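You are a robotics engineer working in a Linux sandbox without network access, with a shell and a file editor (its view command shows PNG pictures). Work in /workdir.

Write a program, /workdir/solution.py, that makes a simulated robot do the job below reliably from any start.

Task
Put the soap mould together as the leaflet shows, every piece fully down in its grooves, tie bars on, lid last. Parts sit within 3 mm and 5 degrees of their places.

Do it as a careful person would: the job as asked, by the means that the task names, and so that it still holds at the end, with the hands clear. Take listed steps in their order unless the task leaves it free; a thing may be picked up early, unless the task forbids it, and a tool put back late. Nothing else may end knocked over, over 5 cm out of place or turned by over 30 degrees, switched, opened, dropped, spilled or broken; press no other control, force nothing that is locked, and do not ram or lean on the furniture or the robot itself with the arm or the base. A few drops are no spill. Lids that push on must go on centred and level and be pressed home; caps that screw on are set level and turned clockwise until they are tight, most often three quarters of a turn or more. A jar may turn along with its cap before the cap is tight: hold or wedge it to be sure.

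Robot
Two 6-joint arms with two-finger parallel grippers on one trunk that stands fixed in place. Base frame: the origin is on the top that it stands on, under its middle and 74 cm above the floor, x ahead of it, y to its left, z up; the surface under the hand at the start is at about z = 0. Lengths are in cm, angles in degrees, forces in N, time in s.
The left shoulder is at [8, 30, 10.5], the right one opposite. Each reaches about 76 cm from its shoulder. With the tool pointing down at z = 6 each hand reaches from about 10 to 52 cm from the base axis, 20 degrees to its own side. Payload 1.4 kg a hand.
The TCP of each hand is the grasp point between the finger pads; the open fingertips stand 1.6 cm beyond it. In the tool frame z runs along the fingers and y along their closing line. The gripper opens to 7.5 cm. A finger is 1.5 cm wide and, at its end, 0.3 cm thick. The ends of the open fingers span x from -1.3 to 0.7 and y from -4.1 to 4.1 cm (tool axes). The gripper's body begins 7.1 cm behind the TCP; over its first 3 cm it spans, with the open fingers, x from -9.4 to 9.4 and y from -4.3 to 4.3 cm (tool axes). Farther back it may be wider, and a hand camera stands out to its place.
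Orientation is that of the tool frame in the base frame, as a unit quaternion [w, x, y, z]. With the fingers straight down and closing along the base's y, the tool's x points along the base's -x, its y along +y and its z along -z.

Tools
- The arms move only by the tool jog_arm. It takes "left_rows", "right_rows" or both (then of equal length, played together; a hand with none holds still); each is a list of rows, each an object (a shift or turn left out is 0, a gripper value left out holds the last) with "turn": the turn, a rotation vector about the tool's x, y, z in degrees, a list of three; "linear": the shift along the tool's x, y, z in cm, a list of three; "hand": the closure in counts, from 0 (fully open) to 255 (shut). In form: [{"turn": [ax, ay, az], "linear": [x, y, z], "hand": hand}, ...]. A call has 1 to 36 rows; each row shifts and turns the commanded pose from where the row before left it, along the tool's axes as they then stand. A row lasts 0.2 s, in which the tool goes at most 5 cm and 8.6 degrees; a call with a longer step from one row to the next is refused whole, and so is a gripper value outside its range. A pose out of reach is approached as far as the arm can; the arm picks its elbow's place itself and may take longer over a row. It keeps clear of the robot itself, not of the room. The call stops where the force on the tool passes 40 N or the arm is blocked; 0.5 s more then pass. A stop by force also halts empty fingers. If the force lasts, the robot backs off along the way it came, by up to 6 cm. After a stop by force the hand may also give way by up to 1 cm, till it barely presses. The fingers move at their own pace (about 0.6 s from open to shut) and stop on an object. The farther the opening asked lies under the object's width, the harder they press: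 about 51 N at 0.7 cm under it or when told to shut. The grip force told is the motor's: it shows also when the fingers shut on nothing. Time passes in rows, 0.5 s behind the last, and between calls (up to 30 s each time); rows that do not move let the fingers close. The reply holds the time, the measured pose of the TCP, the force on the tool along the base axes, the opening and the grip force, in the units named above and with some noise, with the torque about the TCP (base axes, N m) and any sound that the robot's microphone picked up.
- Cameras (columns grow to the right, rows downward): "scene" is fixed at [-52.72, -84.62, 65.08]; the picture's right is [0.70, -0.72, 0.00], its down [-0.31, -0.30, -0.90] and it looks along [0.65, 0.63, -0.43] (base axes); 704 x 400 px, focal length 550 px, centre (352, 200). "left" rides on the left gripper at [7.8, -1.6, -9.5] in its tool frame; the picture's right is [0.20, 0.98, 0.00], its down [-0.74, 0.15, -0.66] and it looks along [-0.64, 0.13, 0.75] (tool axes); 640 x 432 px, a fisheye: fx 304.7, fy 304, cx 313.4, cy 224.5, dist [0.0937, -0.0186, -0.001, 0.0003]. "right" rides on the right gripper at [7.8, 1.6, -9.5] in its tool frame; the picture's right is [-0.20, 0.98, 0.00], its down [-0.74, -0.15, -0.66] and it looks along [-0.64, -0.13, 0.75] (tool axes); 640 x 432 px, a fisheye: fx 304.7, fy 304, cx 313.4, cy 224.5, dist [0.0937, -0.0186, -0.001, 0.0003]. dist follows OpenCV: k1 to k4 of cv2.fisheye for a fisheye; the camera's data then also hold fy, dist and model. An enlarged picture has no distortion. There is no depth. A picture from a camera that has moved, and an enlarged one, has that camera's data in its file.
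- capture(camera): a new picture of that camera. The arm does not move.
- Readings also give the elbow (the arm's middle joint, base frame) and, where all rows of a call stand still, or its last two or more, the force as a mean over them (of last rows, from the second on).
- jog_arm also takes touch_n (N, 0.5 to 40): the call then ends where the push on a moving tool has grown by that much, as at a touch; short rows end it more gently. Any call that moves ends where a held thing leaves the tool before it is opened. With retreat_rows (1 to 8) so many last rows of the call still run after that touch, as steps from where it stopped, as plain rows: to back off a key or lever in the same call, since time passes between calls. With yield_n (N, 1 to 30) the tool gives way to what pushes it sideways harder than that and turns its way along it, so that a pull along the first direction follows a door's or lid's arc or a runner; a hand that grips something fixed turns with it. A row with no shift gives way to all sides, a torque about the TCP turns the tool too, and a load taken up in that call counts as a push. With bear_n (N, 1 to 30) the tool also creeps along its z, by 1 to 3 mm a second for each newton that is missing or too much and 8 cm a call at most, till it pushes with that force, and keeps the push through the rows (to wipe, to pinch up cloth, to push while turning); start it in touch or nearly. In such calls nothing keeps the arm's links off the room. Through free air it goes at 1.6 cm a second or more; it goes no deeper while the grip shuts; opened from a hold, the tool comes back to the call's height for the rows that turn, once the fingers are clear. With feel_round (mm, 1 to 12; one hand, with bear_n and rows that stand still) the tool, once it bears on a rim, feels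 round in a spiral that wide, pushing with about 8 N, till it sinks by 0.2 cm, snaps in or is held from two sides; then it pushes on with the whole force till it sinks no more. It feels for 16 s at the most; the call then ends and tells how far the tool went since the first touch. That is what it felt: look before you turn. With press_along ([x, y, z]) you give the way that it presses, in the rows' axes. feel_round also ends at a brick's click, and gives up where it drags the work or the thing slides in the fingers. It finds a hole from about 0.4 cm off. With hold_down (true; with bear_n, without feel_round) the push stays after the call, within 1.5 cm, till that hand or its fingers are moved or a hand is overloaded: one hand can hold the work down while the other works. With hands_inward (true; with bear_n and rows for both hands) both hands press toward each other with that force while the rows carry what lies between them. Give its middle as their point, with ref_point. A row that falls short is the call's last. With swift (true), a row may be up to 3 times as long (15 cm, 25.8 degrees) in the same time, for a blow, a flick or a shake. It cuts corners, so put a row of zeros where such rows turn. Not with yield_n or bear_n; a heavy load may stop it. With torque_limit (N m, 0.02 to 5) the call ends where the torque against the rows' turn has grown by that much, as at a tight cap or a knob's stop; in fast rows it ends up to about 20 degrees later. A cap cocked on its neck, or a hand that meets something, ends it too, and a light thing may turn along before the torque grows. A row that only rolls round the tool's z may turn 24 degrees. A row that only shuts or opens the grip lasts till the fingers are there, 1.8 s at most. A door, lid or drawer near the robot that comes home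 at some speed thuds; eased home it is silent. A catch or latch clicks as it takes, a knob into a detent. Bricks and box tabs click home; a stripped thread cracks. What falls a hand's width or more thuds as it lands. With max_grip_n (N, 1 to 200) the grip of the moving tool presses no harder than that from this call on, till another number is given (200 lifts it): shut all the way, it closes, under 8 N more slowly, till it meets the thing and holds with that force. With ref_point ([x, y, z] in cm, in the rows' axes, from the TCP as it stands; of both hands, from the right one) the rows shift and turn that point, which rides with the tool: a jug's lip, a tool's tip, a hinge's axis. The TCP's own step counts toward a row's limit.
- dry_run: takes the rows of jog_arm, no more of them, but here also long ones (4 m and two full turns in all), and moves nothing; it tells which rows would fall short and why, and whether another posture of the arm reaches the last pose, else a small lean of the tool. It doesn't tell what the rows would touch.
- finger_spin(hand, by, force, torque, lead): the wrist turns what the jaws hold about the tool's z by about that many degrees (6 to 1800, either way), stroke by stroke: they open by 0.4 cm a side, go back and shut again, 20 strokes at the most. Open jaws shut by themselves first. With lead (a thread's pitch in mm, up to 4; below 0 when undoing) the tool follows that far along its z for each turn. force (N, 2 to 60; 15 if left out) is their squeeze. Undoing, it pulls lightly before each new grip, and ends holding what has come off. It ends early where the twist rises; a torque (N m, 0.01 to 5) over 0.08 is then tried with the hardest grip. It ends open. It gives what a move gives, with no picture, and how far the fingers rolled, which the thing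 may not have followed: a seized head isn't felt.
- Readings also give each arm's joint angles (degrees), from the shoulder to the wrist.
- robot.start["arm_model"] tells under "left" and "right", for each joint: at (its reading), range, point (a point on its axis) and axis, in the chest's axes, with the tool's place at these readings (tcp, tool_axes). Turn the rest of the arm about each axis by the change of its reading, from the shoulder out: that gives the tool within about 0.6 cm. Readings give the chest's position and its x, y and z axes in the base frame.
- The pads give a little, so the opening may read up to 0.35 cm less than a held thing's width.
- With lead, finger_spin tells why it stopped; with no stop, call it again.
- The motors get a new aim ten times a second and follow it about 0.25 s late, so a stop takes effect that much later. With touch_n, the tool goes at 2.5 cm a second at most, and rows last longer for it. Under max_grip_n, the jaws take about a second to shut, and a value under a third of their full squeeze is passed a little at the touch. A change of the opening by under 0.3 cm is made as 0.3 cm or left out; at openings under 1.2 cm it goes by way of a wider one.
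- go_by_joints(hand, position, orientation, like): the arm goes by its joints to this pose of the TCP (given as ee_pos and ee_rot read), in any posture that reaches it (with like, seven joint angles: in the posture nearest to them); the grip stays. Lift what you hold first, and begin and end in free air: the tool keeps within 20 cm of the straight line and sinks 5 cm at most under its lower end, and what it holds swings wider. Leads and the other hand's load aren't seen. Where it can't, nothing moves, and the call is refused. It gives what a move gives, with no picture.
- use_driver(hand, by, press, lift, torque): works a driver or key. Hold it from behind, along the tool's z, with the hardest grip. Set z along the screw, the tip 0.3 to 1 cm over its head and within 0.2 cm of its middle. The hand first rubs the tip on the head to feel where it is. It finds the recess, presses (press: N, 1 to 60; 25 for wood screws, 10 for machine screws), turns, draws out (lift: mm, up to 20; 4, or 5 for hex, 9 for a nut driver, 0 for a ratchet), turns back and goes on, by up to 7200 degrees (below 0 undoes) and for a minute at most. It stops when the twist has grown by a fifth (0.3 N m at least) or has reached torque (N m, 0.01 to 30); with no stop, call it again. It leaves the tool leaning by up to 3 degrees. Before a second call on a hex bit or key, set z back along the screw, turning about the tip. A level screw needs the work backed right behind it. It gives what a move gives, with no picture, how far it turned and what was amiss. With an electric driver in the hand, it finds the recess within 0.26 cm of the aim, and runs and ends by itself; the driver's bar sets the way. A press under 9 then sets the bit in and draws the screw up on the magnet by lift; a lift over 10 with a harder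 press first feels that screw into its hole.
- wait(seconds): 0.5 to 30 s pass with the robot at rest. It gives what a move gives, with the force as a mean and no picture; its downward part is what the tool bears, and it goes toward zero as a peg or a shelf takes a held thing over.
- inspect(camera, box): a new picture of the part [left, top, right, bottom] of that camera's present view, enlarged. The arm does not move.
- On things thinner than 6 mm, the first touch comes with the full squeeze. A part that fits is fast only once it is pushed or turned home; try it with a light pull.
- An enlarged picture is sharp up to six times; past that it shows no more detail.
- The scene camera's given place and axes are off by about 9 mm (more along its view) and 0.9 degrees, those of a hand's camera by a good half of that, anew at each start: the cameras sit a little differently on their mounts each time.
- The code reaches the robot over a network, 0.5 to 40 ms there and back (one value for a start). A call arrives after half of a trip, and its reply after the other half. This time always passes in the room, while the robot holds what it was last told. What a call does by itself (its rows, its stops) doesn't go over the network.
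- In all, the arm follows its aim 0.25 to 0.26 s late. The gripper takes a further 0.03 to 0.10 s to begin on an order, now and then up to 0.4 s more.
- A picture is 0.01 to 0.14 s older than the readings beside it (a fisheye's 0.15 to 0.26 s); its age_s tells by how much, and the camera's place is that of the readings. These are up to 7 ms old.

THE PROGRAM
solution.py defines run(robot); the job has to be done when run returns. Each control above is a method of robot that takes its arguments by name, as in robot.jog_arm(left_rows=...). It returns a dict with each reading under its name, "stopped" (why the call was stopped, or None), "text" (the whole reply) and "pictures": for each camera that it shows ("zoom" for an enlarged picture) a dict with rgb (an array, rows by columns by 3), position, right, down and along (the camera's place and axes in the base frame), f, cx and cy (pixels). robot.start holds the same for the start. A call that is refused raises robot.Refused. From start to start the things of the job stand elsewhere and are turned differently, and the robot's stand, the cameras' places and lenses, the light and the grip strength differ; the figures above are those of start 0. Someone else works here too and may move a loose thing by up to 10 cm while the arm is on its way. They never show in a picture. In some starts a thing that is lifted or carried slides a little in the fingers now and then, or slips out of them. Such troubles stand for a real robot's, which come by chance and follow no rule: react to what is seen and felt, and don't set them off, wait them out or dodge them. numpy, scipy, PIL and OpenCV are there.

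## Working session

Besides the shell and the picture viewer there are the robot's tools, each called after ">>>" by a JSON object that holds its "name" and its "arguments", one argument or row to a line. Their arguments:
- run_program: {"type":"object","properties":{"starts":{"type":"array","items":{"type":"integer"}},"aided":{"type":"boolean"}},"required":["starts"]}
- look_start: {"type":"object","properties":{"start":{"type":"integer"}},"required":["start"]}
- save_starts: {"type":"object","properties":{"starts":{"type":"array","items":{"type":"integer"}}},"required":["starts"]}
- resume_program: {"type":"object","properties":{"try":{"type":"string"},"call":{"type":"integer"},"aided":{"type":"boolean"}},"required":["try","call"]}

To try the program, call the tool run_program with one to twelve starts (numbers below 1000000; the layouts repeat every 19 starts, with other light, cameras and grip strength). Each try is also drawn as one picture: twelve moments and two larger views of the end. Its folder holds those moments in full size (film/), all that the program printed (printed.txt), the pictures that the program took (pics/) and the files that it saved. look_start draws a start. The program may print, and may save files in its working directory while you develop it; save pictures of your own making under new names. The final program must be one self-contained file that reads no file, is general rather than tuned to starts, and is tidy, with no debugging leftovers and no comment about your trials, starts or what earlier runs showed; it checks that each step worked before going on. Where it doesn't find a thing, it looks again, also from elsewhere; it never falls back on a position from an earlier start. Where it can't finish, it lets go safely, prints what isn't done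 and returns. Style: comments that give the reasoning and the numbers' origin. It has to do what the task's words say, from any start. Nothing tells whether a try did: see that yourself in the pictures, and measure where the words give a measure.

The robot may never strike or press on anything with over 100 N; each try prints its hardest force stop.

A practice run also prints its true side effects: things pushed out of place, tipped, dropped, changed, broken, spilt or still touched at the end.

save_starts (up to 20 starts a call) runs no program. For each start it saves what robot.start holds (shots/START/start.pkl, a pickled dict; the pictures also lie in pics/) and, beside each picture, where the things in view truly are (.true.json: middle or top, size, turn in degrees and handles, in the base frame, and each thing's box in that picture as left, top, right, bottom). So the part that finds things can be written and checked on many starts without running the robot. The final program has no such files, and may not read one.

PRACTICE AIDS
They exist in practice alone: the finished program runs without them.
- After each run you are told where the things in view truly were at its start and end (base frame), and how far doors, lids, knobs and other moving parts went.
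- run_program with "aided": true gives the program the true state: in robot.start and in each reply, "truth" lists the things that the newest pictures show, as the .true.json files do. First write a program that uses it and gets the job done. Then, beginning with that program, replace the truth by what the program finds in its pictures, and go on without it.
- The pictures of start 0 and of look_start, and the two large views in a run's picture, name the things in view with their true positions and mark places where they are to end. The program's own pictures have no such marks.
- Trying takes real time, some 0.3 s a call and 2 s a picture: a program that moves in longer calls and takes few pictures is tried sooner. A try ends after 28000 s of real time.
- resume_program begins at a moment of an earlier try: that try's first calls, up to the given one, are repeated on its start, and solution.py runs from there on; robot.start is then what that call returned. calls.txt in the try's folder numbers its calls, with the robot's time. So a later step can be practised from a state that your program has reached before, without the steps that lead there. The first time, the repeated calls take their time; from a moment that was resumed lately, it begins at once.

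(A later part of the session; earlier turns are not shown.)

View /workdir/pics/m.png

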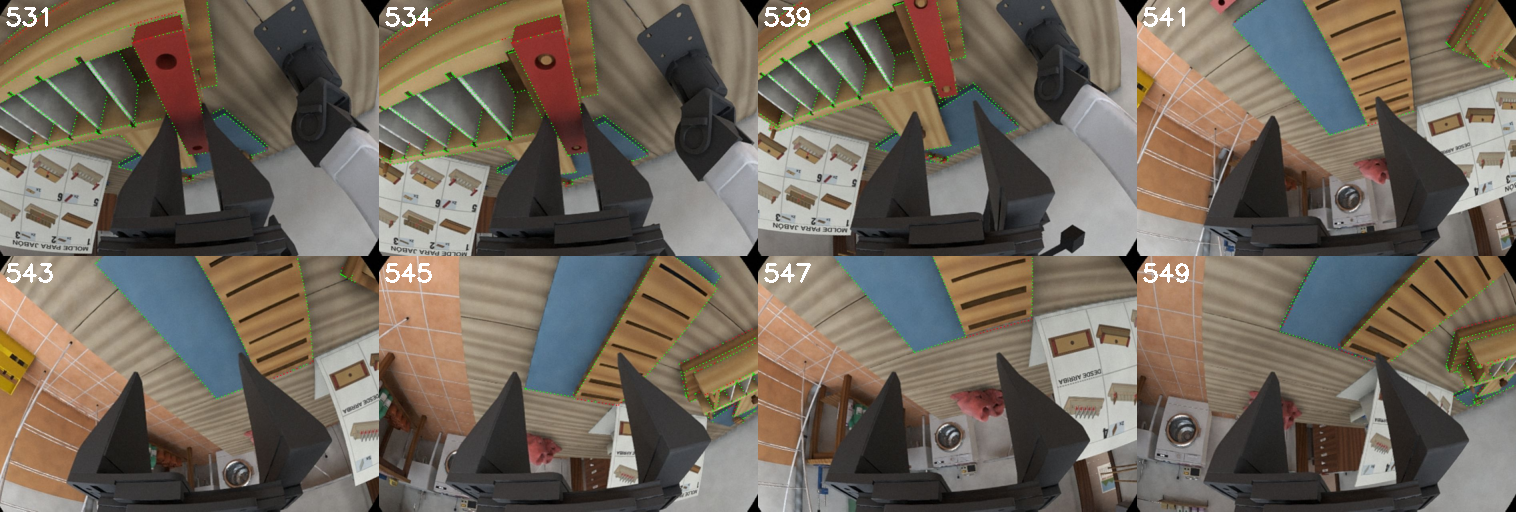

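```bash
cd /workdir; wc -l src/*.py dev/*.py; cat src/a_geom.py src/b_shapes.py
```

```text
   104 src/a_geom.py
   166 src/b_shapes.py
   164 src/c_vision.py
   187 src/d_world.py
   318 src/e_hand.py
   125 src/f_find.py
   164 src/g_seat.py
   500 src/h_job.py
    17 src/z_run.py
    18 dev/back.py
    35 dev/base0.py
    11 dev/calib.py
    34 dev/calib2.py
    23 dev/cam.py
    21 dev/col.py
    22 dev/col2.py
    39 dev/dims.py
    36 dev/dims2.py
    33 dev/drag.py
    13 dev/e1.py
    24 dev/e2.py
    11 dev/e3.py
    45 dev/e4.py
    32 dev/e5.py
     4 dev/ed.py
    20 dev/es.py
     7 dev/es2.py
    41 dev/fing.py
    19 dev/gather.py
   106 dev/harness.py
    19 dev/hc.py
    24 dev/held.py
     8 dev/held2.py
    18 dev/ih.py
    11 dev/j1.py
    17 dev/j2.py
     9 dev/j3.py
    18 dev/jl.py
    41 dev/kin.py
    34 dev/lag.py
    16 dev/lay.py
    31 dev/lib.py
    10 dev/mo.py
    14 dev/moves.py
    14 dev/notes.py
    21 dev/pins.py
    54 dev/planes.py
    10 dev/rch.py
    20 dev/reach.py
     8 dev/reach2.py
    26 dev/replay.py
    21 dev/sc.py
    16 dev/snap.py
    15 dev/st.py
    23 dev/stub.py
    19 dev/t1.py
     7 dev/t2.py
    26 dev/t3.py
     3 dev/t4.py
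    13 dev/td.py
     9 dev/td2.py
     7 dev/td3.py
    30 dev/tf.py
     9 dev/tf2.py
    29 dev/tf3.py
    26 dev/tools.py
    11 dev/tr.py
     9 dev/v1.py
    22 dev/views.py
    26 dev/watch.py
    34 dev/x1.py
    46 dev/x2.py
    69 dev/x3.py
    11 dev/x4.py
    21 dev/x5.py
    46 dev/x6.py
     5 dev/z1.py
  3315 total
import re
from functools import partial

import cv2
import numpy as np
from scipy.linalg import block_diag


# ---------------------------------------------------------------- rigid motions
# A pose is a 4 x 4 matrix in cm. A twist is (shift in cm, rotation vector in radians).

DEG = np.pi / 180
UP = np.array([0.0, 0.0, 1.0])


def unit(v):
    v = np.asarray(v, float)
    return v / np.maximum(np.linalg.norm(v, axis=-1, keepdims=True), 1e-12)


def rot(vector):
    return cv2.Rodrigues(np.asarray(vector, float).reshape(3))[0]


def rotvec(R):
    v = np.array([R[2, 1] - R[1, 2], R[0, 2] - R[2, 0], R[1, 0] - R[0, 1]]) / 2
    sine, cosine = np.linalg.norm(v), (np.trace(R) - 1) / 2
    if cosine < -0.99:
        return cv2.Rodrigues(np.ascontiguousarray(R))[0].ravel()
    return v * np.arctan2(sine, cosine) / max(sine, 1e-12)


def nearest_rotation(M):
    u, _, vt = np.linalg.svd(np.asarray(M, float))
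    return u @ vt


def pose(R=np.eye(3), p=(0, 0, 0)):
    T = np.eye(4)
    T[:3, :3], T[:3, 3] = R, p
    return T


def shift(x=0.0, y=0.0, z=0.0):
    return pose(p=(x, y, z))


def turn(x=0.0, y=0.0, z=0.0):
    """A turn by a rotation vector in degrees."""
    return pose(rot(np.array([x, y, z]) * DEG))


def inv(T):
    return pose(T[:3, :3].T, -T[:3, :3].T @ T[:3, 3])


def apply(T, points):
    return np.asarray(points, float) @ T[:3, :3].T + T[:3, 3]


def from_twist(t):
    return pose(rot(t[3:]), t[:3])


def to_twist(T):
    return np.r_[T[:3, 3], rotvec(T[:3, :3])]


def carry(T):
    """Converts a twist in the axes of T into a twist in the axes that T is given in."""
    R = T[:3, :3]
    return np.block([[R, np.cross(T[:3, 3], R.T).T], [np.zeros((3, 3)), R]])


def blend(A, B, share):
    """The pose on the straight way from A to B."""
    return pose(A[:3, :3] @ rot(share * rotvec(A[:3, :3].T @ B[:3, :3])),
                A[:3, 3] + share * (B[:3, 3] - A[:3, 3]))


def gap(A, B):
    """Distance (cm) and angle (degrees) between two poses."""
    t = to_twist(inv(A) @ B)
    return np.linalg.norm(t[:3]), np.linalg.norm(t[3:]) / DEG


def heading(T):
    return np.arctan2(T[1, 0], T[0, 0]) / DEG


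def upright(T):
    """The level pose on the table below T, with its heading."""
    return shift(*T[:2, 3]) @ turn(z=heading(T))


def wrap(angle, period=360.0):
    return (angle + period / 2) % period - period / 2


def spread(x, y, z, about_x, about_y, about_z):
    """Standard deviations of a twist, given in cm and degrees."""
    return np.array([x, y, z, about_x * DEG, about_y * DEG, about_z * DEG])


# ---------------------------------------------------------------- the parts
# Sizes in cm, measured on enlarged pictures of the kit. Every part has its origin in the middle
# of its underside, x along its length, y through its thickness and z up.

BASE_SIZE = (37.0, 15.0, 2.6)
SIDE_SIZE = (33.0, 1.4, 7.3)
END_SIZE = (9.6, 0.975, 6.0)
DIVIDER_SIZE = (9.6, 0.35, 5.45)
TIE_SIZE = (12.8, 2.2, 1.5)
LID_SIZE, PLUG_SIZE = (27.8, 11.3, 1.0), (25.7, 8.1, 0.4)  # the plug under the lid goes into the mould
PLAY = 0.1  # a groove is this much wider and longer than its side
GROOVE_Y, GROOVE_FLOOR = 4.95, 1.2
SLOT_DEPTH, SLOT_PITCH, END_X = 0.6, 4.414, 13.535
END_SLOT, DIVIDER_SLOT = 1.1, 0.5
PIN_X, PIN_WIDTH, PIN_TOP = 15.3, 0.8, 9.2
MOULD_TOP = BASE_SIZE[2] + END_SIZE[2]
KNOB_WIDTH, KNOB_TOP = 3.0, 4.0
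BOARD_TOP, HOLDER_TOP = 1.4, 3.0  # the two blue boards, and the wooden holders on them

# Colours of upward faces as the hand cameras show them; only their differences are used.
PAINT = dict(table=(128, 118, 103), beech=(142, 110, 76), pine=(170, 147, 105), white=(208, 210, 212),
             red=(165, 77, 76), blue=(73, 98, 117), walnut=(87, 65, 51), grip=(58, 58, 58))
WALL, NOOK = -0.35, -1.0  # log brightness of an upright face, and of a face inside a groove


def taper(low, high, z, paint, nooks=()):
    """A piece between two rectangles (x limits, y limits) at the heights z. nooks names its
    faces inside grooves: 0 to 5 for -x, +x, -y, +y, -z, +z."""
    corners = [[[(sorted(r[0])[i], sorted(r[1])[j], h) for r, h in zip((low, high), z)]
                for j in (0, 1)] for i in (0, 1)]
    shade = np.array([WALL, WALL, WALL, WALL, NOOK, 0.0]) * (paint != 'grip')
    shade[list(nooks)] = NOOK
    return np.array(corners, float), np.log(PAINT[paint]) + shade[:, None]


def block(x, y, z, paint, nooks=()):
    return taper((x, y), (x, y), z, paint, nooks)


def around(middle, width):
    return middle - width / 2, middle + width / 2


class Shape:
    """A part as a union of six-faced pieces, with points along its outer edges. Round details
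    are given as rough pieces (lumps), which hide things but have no edges to fit. glare is how much
    brighter or darker than expected the light may make a face."""

    def __init__(self, pieces, lumps=(), bevel=0.03, glare=0.25):
        corners = np.array([p[0] for p in [*pieces, *lumps]])
        self.tones = np.array([p[1] for p in [*pieces, *lumps]])
        self.solid, self.bevel, self.glare = len(pieces), bevel, glare
        self.bounds = np.array([corners.reshape(-1, 3).min(0), corners.reshape(-1, 3).max(0)])
        body = corners[:max(self.solid, 1)].reshape(-1, 3)  # the bounds without the lumps
        self.body = np.array([body.min(0), body.max(0)])
        self.corners = np.stack(np.meshgrid(*self.body.T), -1).reshape(-1, 3)
        self.middle, self.size = self.body.mean(0), np.ptp(self.body, axis=0)
        faces = np.concatenate([np.moveaxis(corners, 1 + axis, 1) for axis in range(3)], 1)
        middles = faces.mean((2, 3))
        self.normals = unit(np.cross(faces[:, :, 1, 1] - faces[:, :, 0, 0], faces[:, :, 1, 0] - faces[:, :, 0, 1]))
        self.normals *= np.sign((self.normals * (middles - middles.mean(1, keepdims=True))).sum(2, keepdims=True))
        self.offsets = (self.normals * middles).sum(2)
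        planes = np.rint(200 * np.dstack([self.normals, self.offsets])).astype(int).reshape(-1, 4)
        self.planes = np.unique(planes, axis=0, return_inverse=True)[1].reshape(-1, 6)

        rows = [np.zeros((0, 13))]
        for piece, normals in zip(corners[:self.solid], self.normals):
            for a, b, c in ((0, 1, 2), (1, 2, 0), (2, 0, 1)):
                for i, j in ((0, 0), (0, 1), (1, 0), (1, 1)):
                    start, end = piece.transpose(a, b, c, 3)[:, i, j]
                    along, n1, n2 = unit(end - start), normals[2 * b + i], normals[2 * c + j]
                    p = start + np.arange(0.08, np.linalg.norm(end - start) - 0.079, 0.08)[:, None] * along
                    # A piece's edge is an edge of the part where its three other quadrants are empty.
                    p = p[np.all([self.distance(p + 0.01 * d, self.solid) > 0 for d in (n1 + n2, n1 - n2, n2 - n1)], 0)]
                    rows.append(np.c_[p, np.tile(np.r_[along, n1, n2, len(rows)], (len(p), 1))])
        rows = np.vstack(rows)
        self.points, self.along, self.face1, self.face2 = (rows[:, k:k + 3] for k in (0, 3, 6, 9))
        self.edge = rows[:, 12].astype(int)
        self.short = np.bincount(self.edge)[self.edge] < 16

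    def distance(self, points, pieces=None):
        """How far points lie outside the part at least; below 0 inside."""
        return (np.tensordot(points, self.normals[:pieces], (1, 2)) - self.offsets[:pieces]).max(2).min(1)

    def cast(self, origin, rays):
        """For rays from one point: the distance to the part, the piece and the face that they meet."""
        reach = np.full(len(rays), np.inf)
        piece, face = np.zeros(len(rays), int), np.zeros(len(rays), int)
        t = (self.bounds - origin)[:, None] / np.where(rays == 0, 1e-12, rays)
        near = np.flatnonzero(np.maximum(t.min(0).max(1), 0) <= t.max(0).min(1))
        if len(near):
            rate = np.tensordot(self.normals.swapaxes(0, 1), rays[near], (2, 1))
            t = (self.offsets - self.normals @ origin).T[:, :, None] / np.where(rate == 0, 1e-12, rate)
            enter, leave = np.where(rate < 0, t, -np.inf), np.where(rate < 0, np.inf, t).min(0)
            first = enter.max(0)
            first[(first > leave) | (first < 0)] = np.inf
            k, n = first.argmin(0), np.arange(len(near))
            reach[near], piece[near], face[near] = first[k, n], k, enter[:, k, n].argmax(0)
        return reach, piece, face


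def plain(size, paint, **details):
    return Shape([block(around(0, size[0]), around(0, size[1]), (0, size[2]), paint)], **details)


def base_shape():
    length, width, height = BASE_SIZE
    rise, half = (GROOVE_FLOOR, height), (SIDE_SIZE[0] + PLAY) / 2
    inner, outer = around(GROOVE_Y, SIDE_SIZE[1] + PLAY)
    return Shape([block(around(0, length), around(0, width), (0, GROOVE_FLOOR), 'beech', [5]),
                  block((-half, half), (-inner, inner), rise, 'beech', [2, 3]),
                  block((-half, half), (outer, width / 2), rise, 'beech', [2]),
                  block((-half, half), (-outer, -width / 2), rise, 'beech', [3]),
                  block((half, length / 2), around(0, width), rise, 'beech', [0]),
                  block((-half, -length / 2), around(0, width), rise, 'beech', [1])])


def side_shape():
    """Its slots face -y."""
    length, thick, height = SIDE_SIZE
    slots = [around(-END_X, END_SLOT),
             *[around(k * SLOT_PITCH, DIVIDER_SLOT) for k in range(-2, 3)],
             around(END_X, END_SLOT)]
    teeth = np.r_[-length / 2, np.ravel(slots), length / 2].reshape(-1, 2)
    back = SLOT_DEPTH - thick / 2
    pieces = [block(around(0, length), (back, thick / 2), (0, height), 'pine', [2])]
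    pieces += [block(x, (-thick / 2, back), (0, height), 'pine', [f for f in (0, 1) if abs(x[f]) < length / 2])
               for x in teeth]
    pins = [block(around(x, PIN_WIDTH), around(0, PIN_WIDTH), (height, PIN_TOP), 'beech') for x in (-PIN_X, PIN_X)]
    return Shape(pieces, pins)


def lid_shape():
    plate = PLUG_SIZE[2], PLUG_SIZE[2] + LID_SIZE[2]
    return Shape([block(around(0, PLUG_SIZE[0]), around(0, PLUG_SIZE[1]), (0, plate[0]), 'pine', [0, 1, 2, 3]),
                  block(around(0, LID_SIZE[0]), around(0, LID_SIZE[1]), plate, 'pine')],
                 [block(around(0, KNOB_WIDTH), around(0, KNOB_WIDTH), (plate[1], KNOB_TOP), 'walnut')], 0.1)


def rack_shape():
    """The board with the slotted block that the dividers and end boards stand in."""
    return Shape([block(around(0, 35), around(0, 23), (0, BOARD_TOP), 'blue'),
                  block(around(0.25, 31.5), around(5, 11.6), (BOARD_TOP, HOLDER_TOP), 'beech')], bevel=0.1)


def stand_shape():
    """The board with the two holders that the sides stand in."""
    holders = [block(around(x, 3), (2.45, 11.8), (BOARD_TOP, HOLDER_TOP), 'beech') for x in (-11.1, 11.1)]
    return Shape([block(around(0, 35), around(0, 25), (0, BOARD_TOP), 'blue'), *holders], bevel=0.1)


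# Sections through a finger in the tool's axes: z, the limits in x, and the thickness.
FINGER = [(-5.0, (-5.2, 0.75), 2.34), (-1.0, (-2.5, 0.72), 0.72), (0.9, (-1.12, 0.73), 0.39), (1.6, (-0.38, 0.7), 0.28)]


def finger_shape(sign):
    """The finger on this side of y, with its pad at y = 0; the lump is its carriage."""
    pieces = [taper((a[1], (0, sign * a[2])), (b[1], (0, sign * b[2])), (a[0], b[0]), 'grip')
              for a, b in zip(FINGER, FINGER[1:])]
    return Shape(pieces, [block((-5.5, 1.0), (0, sign * 2.6), (-7.1, FINGER[0][0]), 'grip')], 0.05)


def palm_shape():
    return Shape([], [block((-9.4, 2.5), (-6.5, 6.5), (-9.0, -6.5), 'grip')])
```

```bash
cd /workdir; cat src/c_vision.py src/d_world.py
```

```text
# ---------------------------------------------------------------- pictures and their edges

class Picture:
    """One picture with its lens."""

    def __init__(self, data):
        self.f = np.array([data['f'], data.get('fy', data['f'])])
        self.centre = np.array([data['cx'], data['cy']]) - (0.5 if 'dist' in data else 0.1)
        self.bend = np.r_[np.asarray(data['dist'])[::-1], 1.0] if data.get('model') == 'fisheye' else None
        self.rgb = np.ascontiguousarray(data['rgb'])
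        self.size = np.array(self.rgb.shape[1::-1])
        self.smooth = cv2.GaussianBlur(self.rgb.astype(np.float32), (0, 0), 0.7)

    def project(self, p):
        """Pixels of points in the camera's frame."""
        if self.bend is None:
            return p[..., :2] / np.maximum(p[..., 2:], 1e-3) * self.f + self.centre
        radius = np.hypot(p[..., 0], p[..., 1]) + 1e-12
        angle = np.arctan2(radius, p[..., 2])
        angle = angle * np.polyval(self.bend, np.minimum(angle, 1.4) ** 2)
        return p[..., :2] * (angle / radius)[..., None] * self.f + self.centre

    def rays(self, pixels):
        flat = (pixels - self.centre) / self.f
        if self.bend is None:
            return unit(np.concatenate([flat, np.ones_like(flat[..., :1])], -1))
        radius = angle = np.linalg.norm(flat, axis=-1, keepdims=True) + 1e-12
        for _ in range(6):
            angle = radius / np.polyval(self.bend, angle ** 2)
        return np.concatenate([flat / radius * np.sin(angle), np.cos(angle)], -1)

    def shows(self, pixels, border=4):
        inside = ((pixels > border) & (pixels < self.size - 1 - border)).all(-1)
        if self.bend is not None:  # the fisheye's corners are black beyond this radius
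            inside &= np.linalg.norm(pixels - self.centre, axis=-1) < 345 - border
        return inside

    def colours(self, pixels):
        return cv2.remap(self.smooth, pixels.astype(np.float32), None, cv2.INTER_LINEAR,
                         borderMode=cv2.BORDER_REPLICATE)


# Brightness, and two hues that count more: shadows change the first and hardly the others.
CONTRAST = np.array([[1 / 3, 1 / 3, 1 / 3], [1.5, -1.5, 0], [0, 1.5, -1.5]])
PLANES = 1000  # more than any shape has; a surface's label is its thing's number times this, plus its plane


def trace(things, poses, eye, rays):
    """What rays from the eye meet first: distance, the surface's label (0: table, -1: lump) and colour."""
    reach = np.where(rays[:, 2] < -1e-6, -eye[2] / np.minimum(rays[:, 2], -1e-6), 1e4)
    label, tone = np.zeros(len(rays), int), np.tile(np.log(PAINT['table']), (len(rays), 1))
    for k, (thing, where) in enumerate(zip(things, poses)):
        shape, R = thing.shape, where[:3, :3]
        t, piece, face = shape.cast((eye - where[:3, 3]) @ R, rays @ R)
        hit = t < reach
        piece, face = piece[hit], face[hit]
        reach[hit], tone[hit] = t[hit], shape.tones[piece, face]
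        label[hit] = np.where(piece < shape.solid, (k + 1) * PLANES + shape.planes[piece, face], -1)
    return reach, label, tone


class Edges:
    """Points on the edges that a picture should show, with the evidence for an edge at each pixel
    along their normals. Things that are not traced only hide others."""

    def __init__(self, picture, camera, things, poses, traced, reach, spacing):
        self.picture, self.reach = picture, reach
        rows = np.vstack([np.zeros((0, 8))] + [self.outline(thing.shape, k, inv(camera) @ poses[k], spacing)
                                               for k, thing in enumerate(things) if thing in traced])
        self.owner, self.edge, self.local = rows[:, 0].astype(int), rows[:, 1].astype(int), rows[:, 2:5]
        self.lengthwise = np.abs(rows[:, 5]) > 0.7
        seen, turned = self.in_camera(camera, poses)
        self.pixel = picture.project(seen)
        tangent = unit(picture.project(seen + 0.01 * np.einsum('nij,nj->ni', turned, rows[:, 5:])) - self.pixel)
        self.normal = tangent[:, ::-1] * [1, -1]

        # Keep edges that nothing hides and that have a plain surface on either hand:
        # a neighbour within 2.5 pixels would pull the measurement aside.
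        probes = self.pixel + np.array([-2.5, -0.4, 0.4, 2.5])[:, None, None] * self.normal
        rays = np.vstack([picture.rays(probes).reshape(-1, 3), unit(seen)]) @ camera[:3, :3].T
        far, label, tone = (a.reshape(5, len(seen), *a.shape[1:]) for a in trace(things, poses, camera[:3, 3], rays))
        rounding = 2 * np.array([t.shape.bevel for t in things])[self.owner] + 0.12
        self.glare = np.array([t.shape.glare for t in things])[self.owner]
        self.step = (tone[3] - tone[0]) @ CONTRAST.T
        keep = far[4] > np.linalg.norm(seen, axis=1) - rounding
        keep &= (label[:4] >= 0).all(0) & (label[0] != label[3]) & (np.linalg.norm(self.step, axis=1) > 0.15)
        keep &= ((label[1:3] == label[0]) | (label[1:3] == label[3])).all(0)
        for name in ('owner', 'edge', 'local', 'lengthwise', 'pixel', 'normal', 'glare', 'step'):
            setattr(self, name, getattr(self, name)[keep])
        self.measure()

    def outline(self, shape, index, in_camera, spacing):
        """Edge points of one thing, evenly spaced in the picture."""
        sight = inv(in_camera)[:3, 3] - shape.points
        front1, front2 = (sight * shape.face1).sum(1) > 0, (sight * shape.face2).sum(1) > 0
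        k = np.flatnonzero(front1 | front2)
        seen = apply(in_camera, shape.points[k])
        pixel = self.picture.project(seen)
        inside = self.picture.shows(pixel) & (seen[:, 2] > 1)
        k, pixel = k[inside], pixel[inside]
        # Short edges get their points closer together, as they alone tell where a thin part ends.
        steps = np.linalg.norm(np.diff(pixel, axis=0, prepend=pixel[:1]), axis=1)
        steps = np.minimum(steps * np.where(shape.short[k], 3, 1), spacing)
        k = k[np.diff(np.cumsum(steps) // spacing, prepend=0) > 0]
        # Edges are rounded: an outline lies where the line of sight grazes the rounding.
        corner = shape.face1[k] + shape.face2[k]
        graze = unit(np.cross(sight[k], shape.along[k]))
        graze *= np.sign((graze * corner).sum(1, keepdims=True))
        out = np.where((front1 & front2)[k, None], unit(corner), graze)
        return np.c_[np.full(len(k), index), shape.edge[k], shape.points[k] + shape.bevel * (out - corner), shape.along[k]]

    def measure(self):
        """Scores each place along the normals by how well the colours change the expected way."""
        count, reach = len(self.pixel), self.reach
        self.score, self.peaks = np.zeros((count, 2 * reach + 1)), np.full((count, 2 * reach + 1), np.inf)
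        if not count:
            return
        across = np.arange(-reach - 2, reach + 3)[:, None] * self.normal[:, None]
        tangent = (self.normal[:, ::-1] * [1, -1])[:, None]
        strip = np.mean([self.picture.colours(self.pixel[:, None] + across + s * tangent) for s in (-1.5, 0, 1.5)], 0)
        level = cv2.blur(strip, (5, 1)) + 8.0
        slope = strip[:, 2:] - strip[:, :-2]
        change = (slope / level[:, 1:-1]) @ CONTRAST.T
        size = np.linalg.norm(change, axis=2) + 1e-9
        expected = unit(self.step + np.array([-1, 1])[:, None, None] * self.glare[:, None] * (1, 0, 0))
        agreement = (change * expected[:, :, None]).sum(3).max(0) / size
        strength = size * np.clip(agreement + 0.3, 0, 1)
        self.score = (strength ** 2 / (strength ** 2 + 0.12 ** 2))[:, 1:-1]
        # The edge's place is where the plain (not the relative) change peaks: that has no bias to the dark.
        plain_size = np.linalg.norm((slope / level.mean(1, keepdims=True)) @ CONTRAST.T, axis=2)
        before, here, after = plain_size[:, :-2], plain_size[:, 1:-1], plain_size[:, 2:]
        peak = (here > before) & (here >= after) & (self.score > 0.15)
        fraction = 0.5 * (after - before) / np.maximum(2 * here - before - after, 1e-9)
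        # Blur spreads light into the dark: an edge shows 0.22 pixels aside for each factor e of contrast.
        light = np.log(strip.mean(2) + 5.0)
        bleed = 0.22 * (light[:, :-4] - light[:, 4:])
        self.peaks = np.where(peak, np.arange(-reach, reach + 1) + fraction - bleed, np.inf)

    def in_camera(self, camera, poses):
        """The points in the camera's frame, and the rotations of their things into it."""
        T = (inv(camera) @ np.array(poses))[self.owner]
        return np.einsum('nij,nj->ni', T[:, :3, :3], self.local) + T[:, :3, 3], T[:, :3, :3]

    def offsets(self, camera, poses):
        """How far the points have moved along their normals, and the slope of that by the twists
        of the camera and of each thing."""
        seen, turned = self.in_camera(camera, poses)
        pixel = self.picture.project(seen)
        slope = np.stack([((self.picture.project(seen + 1e-4 * e) - pixel) * self.normal).sum(1)
                          for e in np.eye(3)], 1) / 1e-4
        by_twist = np.zeros((len(seen), len(poses) + 1, 6))
        by_twist[:, 0] = -np.c_[slope, np.cross(seen, slope)]
        own = np.einsum('ni,nij->nj', slope, turned)
        by_twist[np.arange(len(seen)), self.owner + 1] = np.c_[own, np.cross(self.local, own)]
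        return ((pixel - self.pixel) * self.normal).sum(1), by_twist.reshape(len(seen), 6 * len(poses) + 6)

    def match(self, moved, width):
        """Distance to the likeliest edge near each point, and that match's weight."""
        miss = self.peaks - moved[:, None]
        weight = self.score * np.maximum(0, 1 - (miss / width) ** 2) ** 2
        best, n = weight.argmax(1), np.arange(len(moved))
        return np.where(weight[n, best] > 0, miss[n, best], 0), weight[n, best]


# ---------------------------------------------------------------- what is known of the scene
# The arms truly lie degrees away from their readings, while the grooves leave half a millimetre.
# So one Kalman filter holds the errors of the arms and cameras together with the poses of all
# things, and every picture improves all of them.

class World:
    def __init__(self):
        self.state, self.cover, self.things = np.zeros(0), np.zeros((0, 0)), []

    def reserve(self, doubt):
        """Adds unknown numbers with these standard deviations, and tells where they stand."""
        self.state = np.r_[self.state, np.zeros(len(doubt))]
        self.cover = block_diag(self.cover, np.diag(np.square(doubt)))
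        return slice(len(self.state) - len(doubt), len(self.state))

    def loosen(self, at, doubt, keep=1.0):
        """Keeps this share of what is known of some numbers, and adds new doubt."""
        self.state[at] *= keep
        self.cover[at] *= keep
        self.cover[:, at] *= keep
        self.cover[at, at] += np.diag(np.square(doubt))

    def known(self):
        return [thing for thing in self.things if thing.known]

    def distances(self, points, apart=()):
        """How far each of these points is from the things, but for the hands and those named."""
        return np.min([np.full(len(points), np.inf)] + [
            thing.shape.distance(apply(inv(thing.pose), points)) for thing in self.known()
            if thing.paint != 'grip' and thing not in apart], axis=0)

    def room(self, points, apart=()):
        return self.distances(points, apart).min()


class Thing:
    """A shape that lies on the table (parent None) or rides on a hand or on another thing."""

    def __init__(self, world, name, shape=None, paint=None):
        self.world, self.name, self.shape, self.paint = world, name, shape, paint
        self.at, self.parent, self.rest = world.reserve(np.zeros(6)), None, None
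        if shape is not None:
            world.things.append(self)

    def put(self, parent, local, doubt):
        """Starts afresh from this pose on the parent; doubt is in the thing's own axes."""
        self.parent, self.rest = parent, local
        self.world.loosen(self.at, doubt, keep=0)

    def loosen(self, doubt):
        self.world.loosen(self.at, doubt)

    def forget(self):
        self.put(None, None, np.zeros(6))

    @property
    def known(self):
        return self.rest is not None and (not isinstance(self.parent, Thing) or self.parent.known)

    def family(self):
        """This thing and those that ride on it."""
        return [thing for thing in self.world.things if thing is self or thing.parent is self]

    @property
    def local(self):
        return self.rest @ from_twist(self.world.state[self.at])

    @property
    def pose(self):
        return self.local if self.parent is None else self.parent.pose @ self.local

    def slope(self):
        """How the pose's twist depends on the filter's numbers."""
        slope = np.zeros((6, len(self.world.state)))
        if self.parent is not None:
            slope = carry(inv(self.local)) @ self.parent.slope()
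        slope[:, self.at] += np.eye(6)
        return slope


class Fit:
    """Changes the world's numbers till the edges of the traced things lie on those in the pictures,
    all of which one camera took from one place. It has to end with accept or with undo."""

    def __init__(self, world, camera, pictures, traced):
        self.world, self.camera, self.pictures, self.traced = world, camera, pictures, traced
        self.things, self.before = world.known(), world.state.copy()
        # The free directions, scaled so that each has a doubt of one.
        slope = np.vstack([camera.slope()] + [t.slope() * (t in traced) for t in self.things])
        sizes, axes = np.linalg.eigh(slope @ world.cover @ slope.T)
        sizes, axes = np.sqrt(sizes[sizes > 1e-10]), axes[:, sizes > 1e-10]
        self.to_twists, self.to_state = axes * sizes, world.cover @ slope.T @ axes / sizes
        self.step = np.zeros(len(sizes))

    def move(self, step):
        self.step = self.step + step
        self.world.state = self.before + self.to_state @ self.step

    def poses(self):
        return self.camera.pose, [thing.pose for thing in self.things]

    def search(self, scale=1.0, pixels=40.0, tries=1500):
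        """A wide search in the first picture: poses are drawn from the doubts (scaled, and limited
        to so many pixels each), and again round the best, while the evidence is blurred less and less."""
        camera, poses = self.poses()
        reach = 60
        edges = Edges(self.pictures[0], camera, self.things, poses, self.traced, reach, 12.0)
        if len(edges.pixel) < 10:
            return self
        slope = edges.offsets(camera, poses)[1] @ self.to_twists
        _, sizes, axes = np.linalg.svd(slope / np.sqrt(len(slope)), full_matrices=False)
        scale = np.minimum(scale, pixels / np.maximum(sizes[:9], 1e-9))
        widest = np.linalg.norm(scale * sizes[:9])
        if widest < 1.5:  # the refining reaches that far by itself
            return self
        axes = axes[:9]
        slope, start = slope @ axes.T, axes @ self.step
        random, rows = np.random.default_rng(0), np.arange(len(slope))[:, None]
        mean, cover = np.zeros(len(axes)), np.diag(scale ** 2)
        for blur in np.geomspace(np.clip(widest / 2.5, 1.5, 10), 1.0, 8):
            offsets = np.arange(-int(2.5 * blur), int(2.5 * blur) + 1)
            padded = np.pad(edges.score, ((0, 0), (len(offsets) // 2 + 1,) * 2))
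            score = np.max([padded[:, i:i + 2 * reach + 3] * np.exp(-0.5 * (o / blur) ** 2)
                            for i, o in enumerate(offsets)], 0)
            steps = mean + random.standard_normal((tries, len(mean))) @ np.linalg.cholesky(cover).T
            at = np.clip(np.rint(slope @ steps.T) + reach + 1, 0, 2 * reach + 2).astype(int)
            total = 60 * score[rows, at].mean(0) - 0.1 * np.square((steps + start) / scale).sum(1)
            best = steps[np.argsort(-total)[:tries // 20]]
            mean, cover = best.mean(0), 0.8 * np.cov(best.T) + 0.2 * cover
        self.move(mean @ axes)
        return self

    def refine(self, widths=(6.0, 3.0, 1.8)):
        """Gauss-Newton steps towards the nearest edges; far ones lose their say as the width shrinks."""
        zooms = [np.sqrt(p.f[0] / self.pictures[0].f[0]) for p in self.pictures]
        for width in widths:
            camera, poses = self.poses()
            self.edges = [Edges(p, camera, self.things, poses, self.traced, int(width * z + 3), 6.0 * z)
                          for p, z in zip(self.pictures, zooms)]
            for _ in range(4):
                camera, poses = self.poses()
                self.information, pull, self.found = np.eye(len(self.step)), -self.step, []
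                for edges, zoom in zip(self.edges, zooms):
                    moved, slope = edges.offsets(camera, poses)
                    slope = slope @ self.to_twists
                    miss, weight = edges.match(moved, width * zoom)
                    self.found.append((miss, weight))
                    # Points on one edge share its error, so a long edge counts less than its length.
                    _, group, sizes = np.unique(edges.owner * PLANES + edges.edge, return_inverse=True,
                                                return_counts=True)
                    weight = weight / (1 + sizes[group] / 8) / (0.2 * width * zoom) ** 2
                    self.information += slope.T @ (weight[:, None] * slope)
                    pull = pull + slope.T @ (weight * miss)
                self.move(np.linalg.solve(self.information, pull))
        return self

    def hits(self, things):
        """For these things' expected edge points: whether each was found, and whether its edge runs lengthwise."""
        wanted = [k for k, thing in enumerate(self.things) if not things or thing in things]
        return np.hstack([np.array([weight > 0.12, edges.lengthwise])[:, np.isin(edges.owner, wanted)]
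                          for edges, (_, weight) in zip(self.edges, self.found)])

    def support(self, *things):
        """The share of these things' expected edge points that was found, and how many were expected."""
        found = self.hits(things)[0]
        return found.sum() / max(len(found), 1), len(found)

    def belief(self, thing):
        """A thing's support, of which chance gives about 0.1; with few points it tends to 0.5. A loose
        thing that was moved along itself keeps its lengthwise edges, so its others are judged apart."""
        found, lengthwise = self.hits([thing])
        groups = (lengthwise, ~lengthwise) if thing.parent is None else (lengthwise | True,)
        return min((found[group].sum() + 2) / (group.sum() + 4) for group in groups)

    def confirms(self, thing):
        """Whether the pictures show enough of a thing where it is thought to be."""
        return self.support(thing)[1] >= 15 and self.belief(thing) >= 0.38

    def accept(self):
        gain = np.eye(len(self.step)) - np.linalg.inv(self.information)
        cover = self.world.cover - self.to_state @ gain @ self.to_state.T
        self.world.cover = (cover + cover.T) / 2

    def undo(self):
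        self.world.state = self.before.copy()
```

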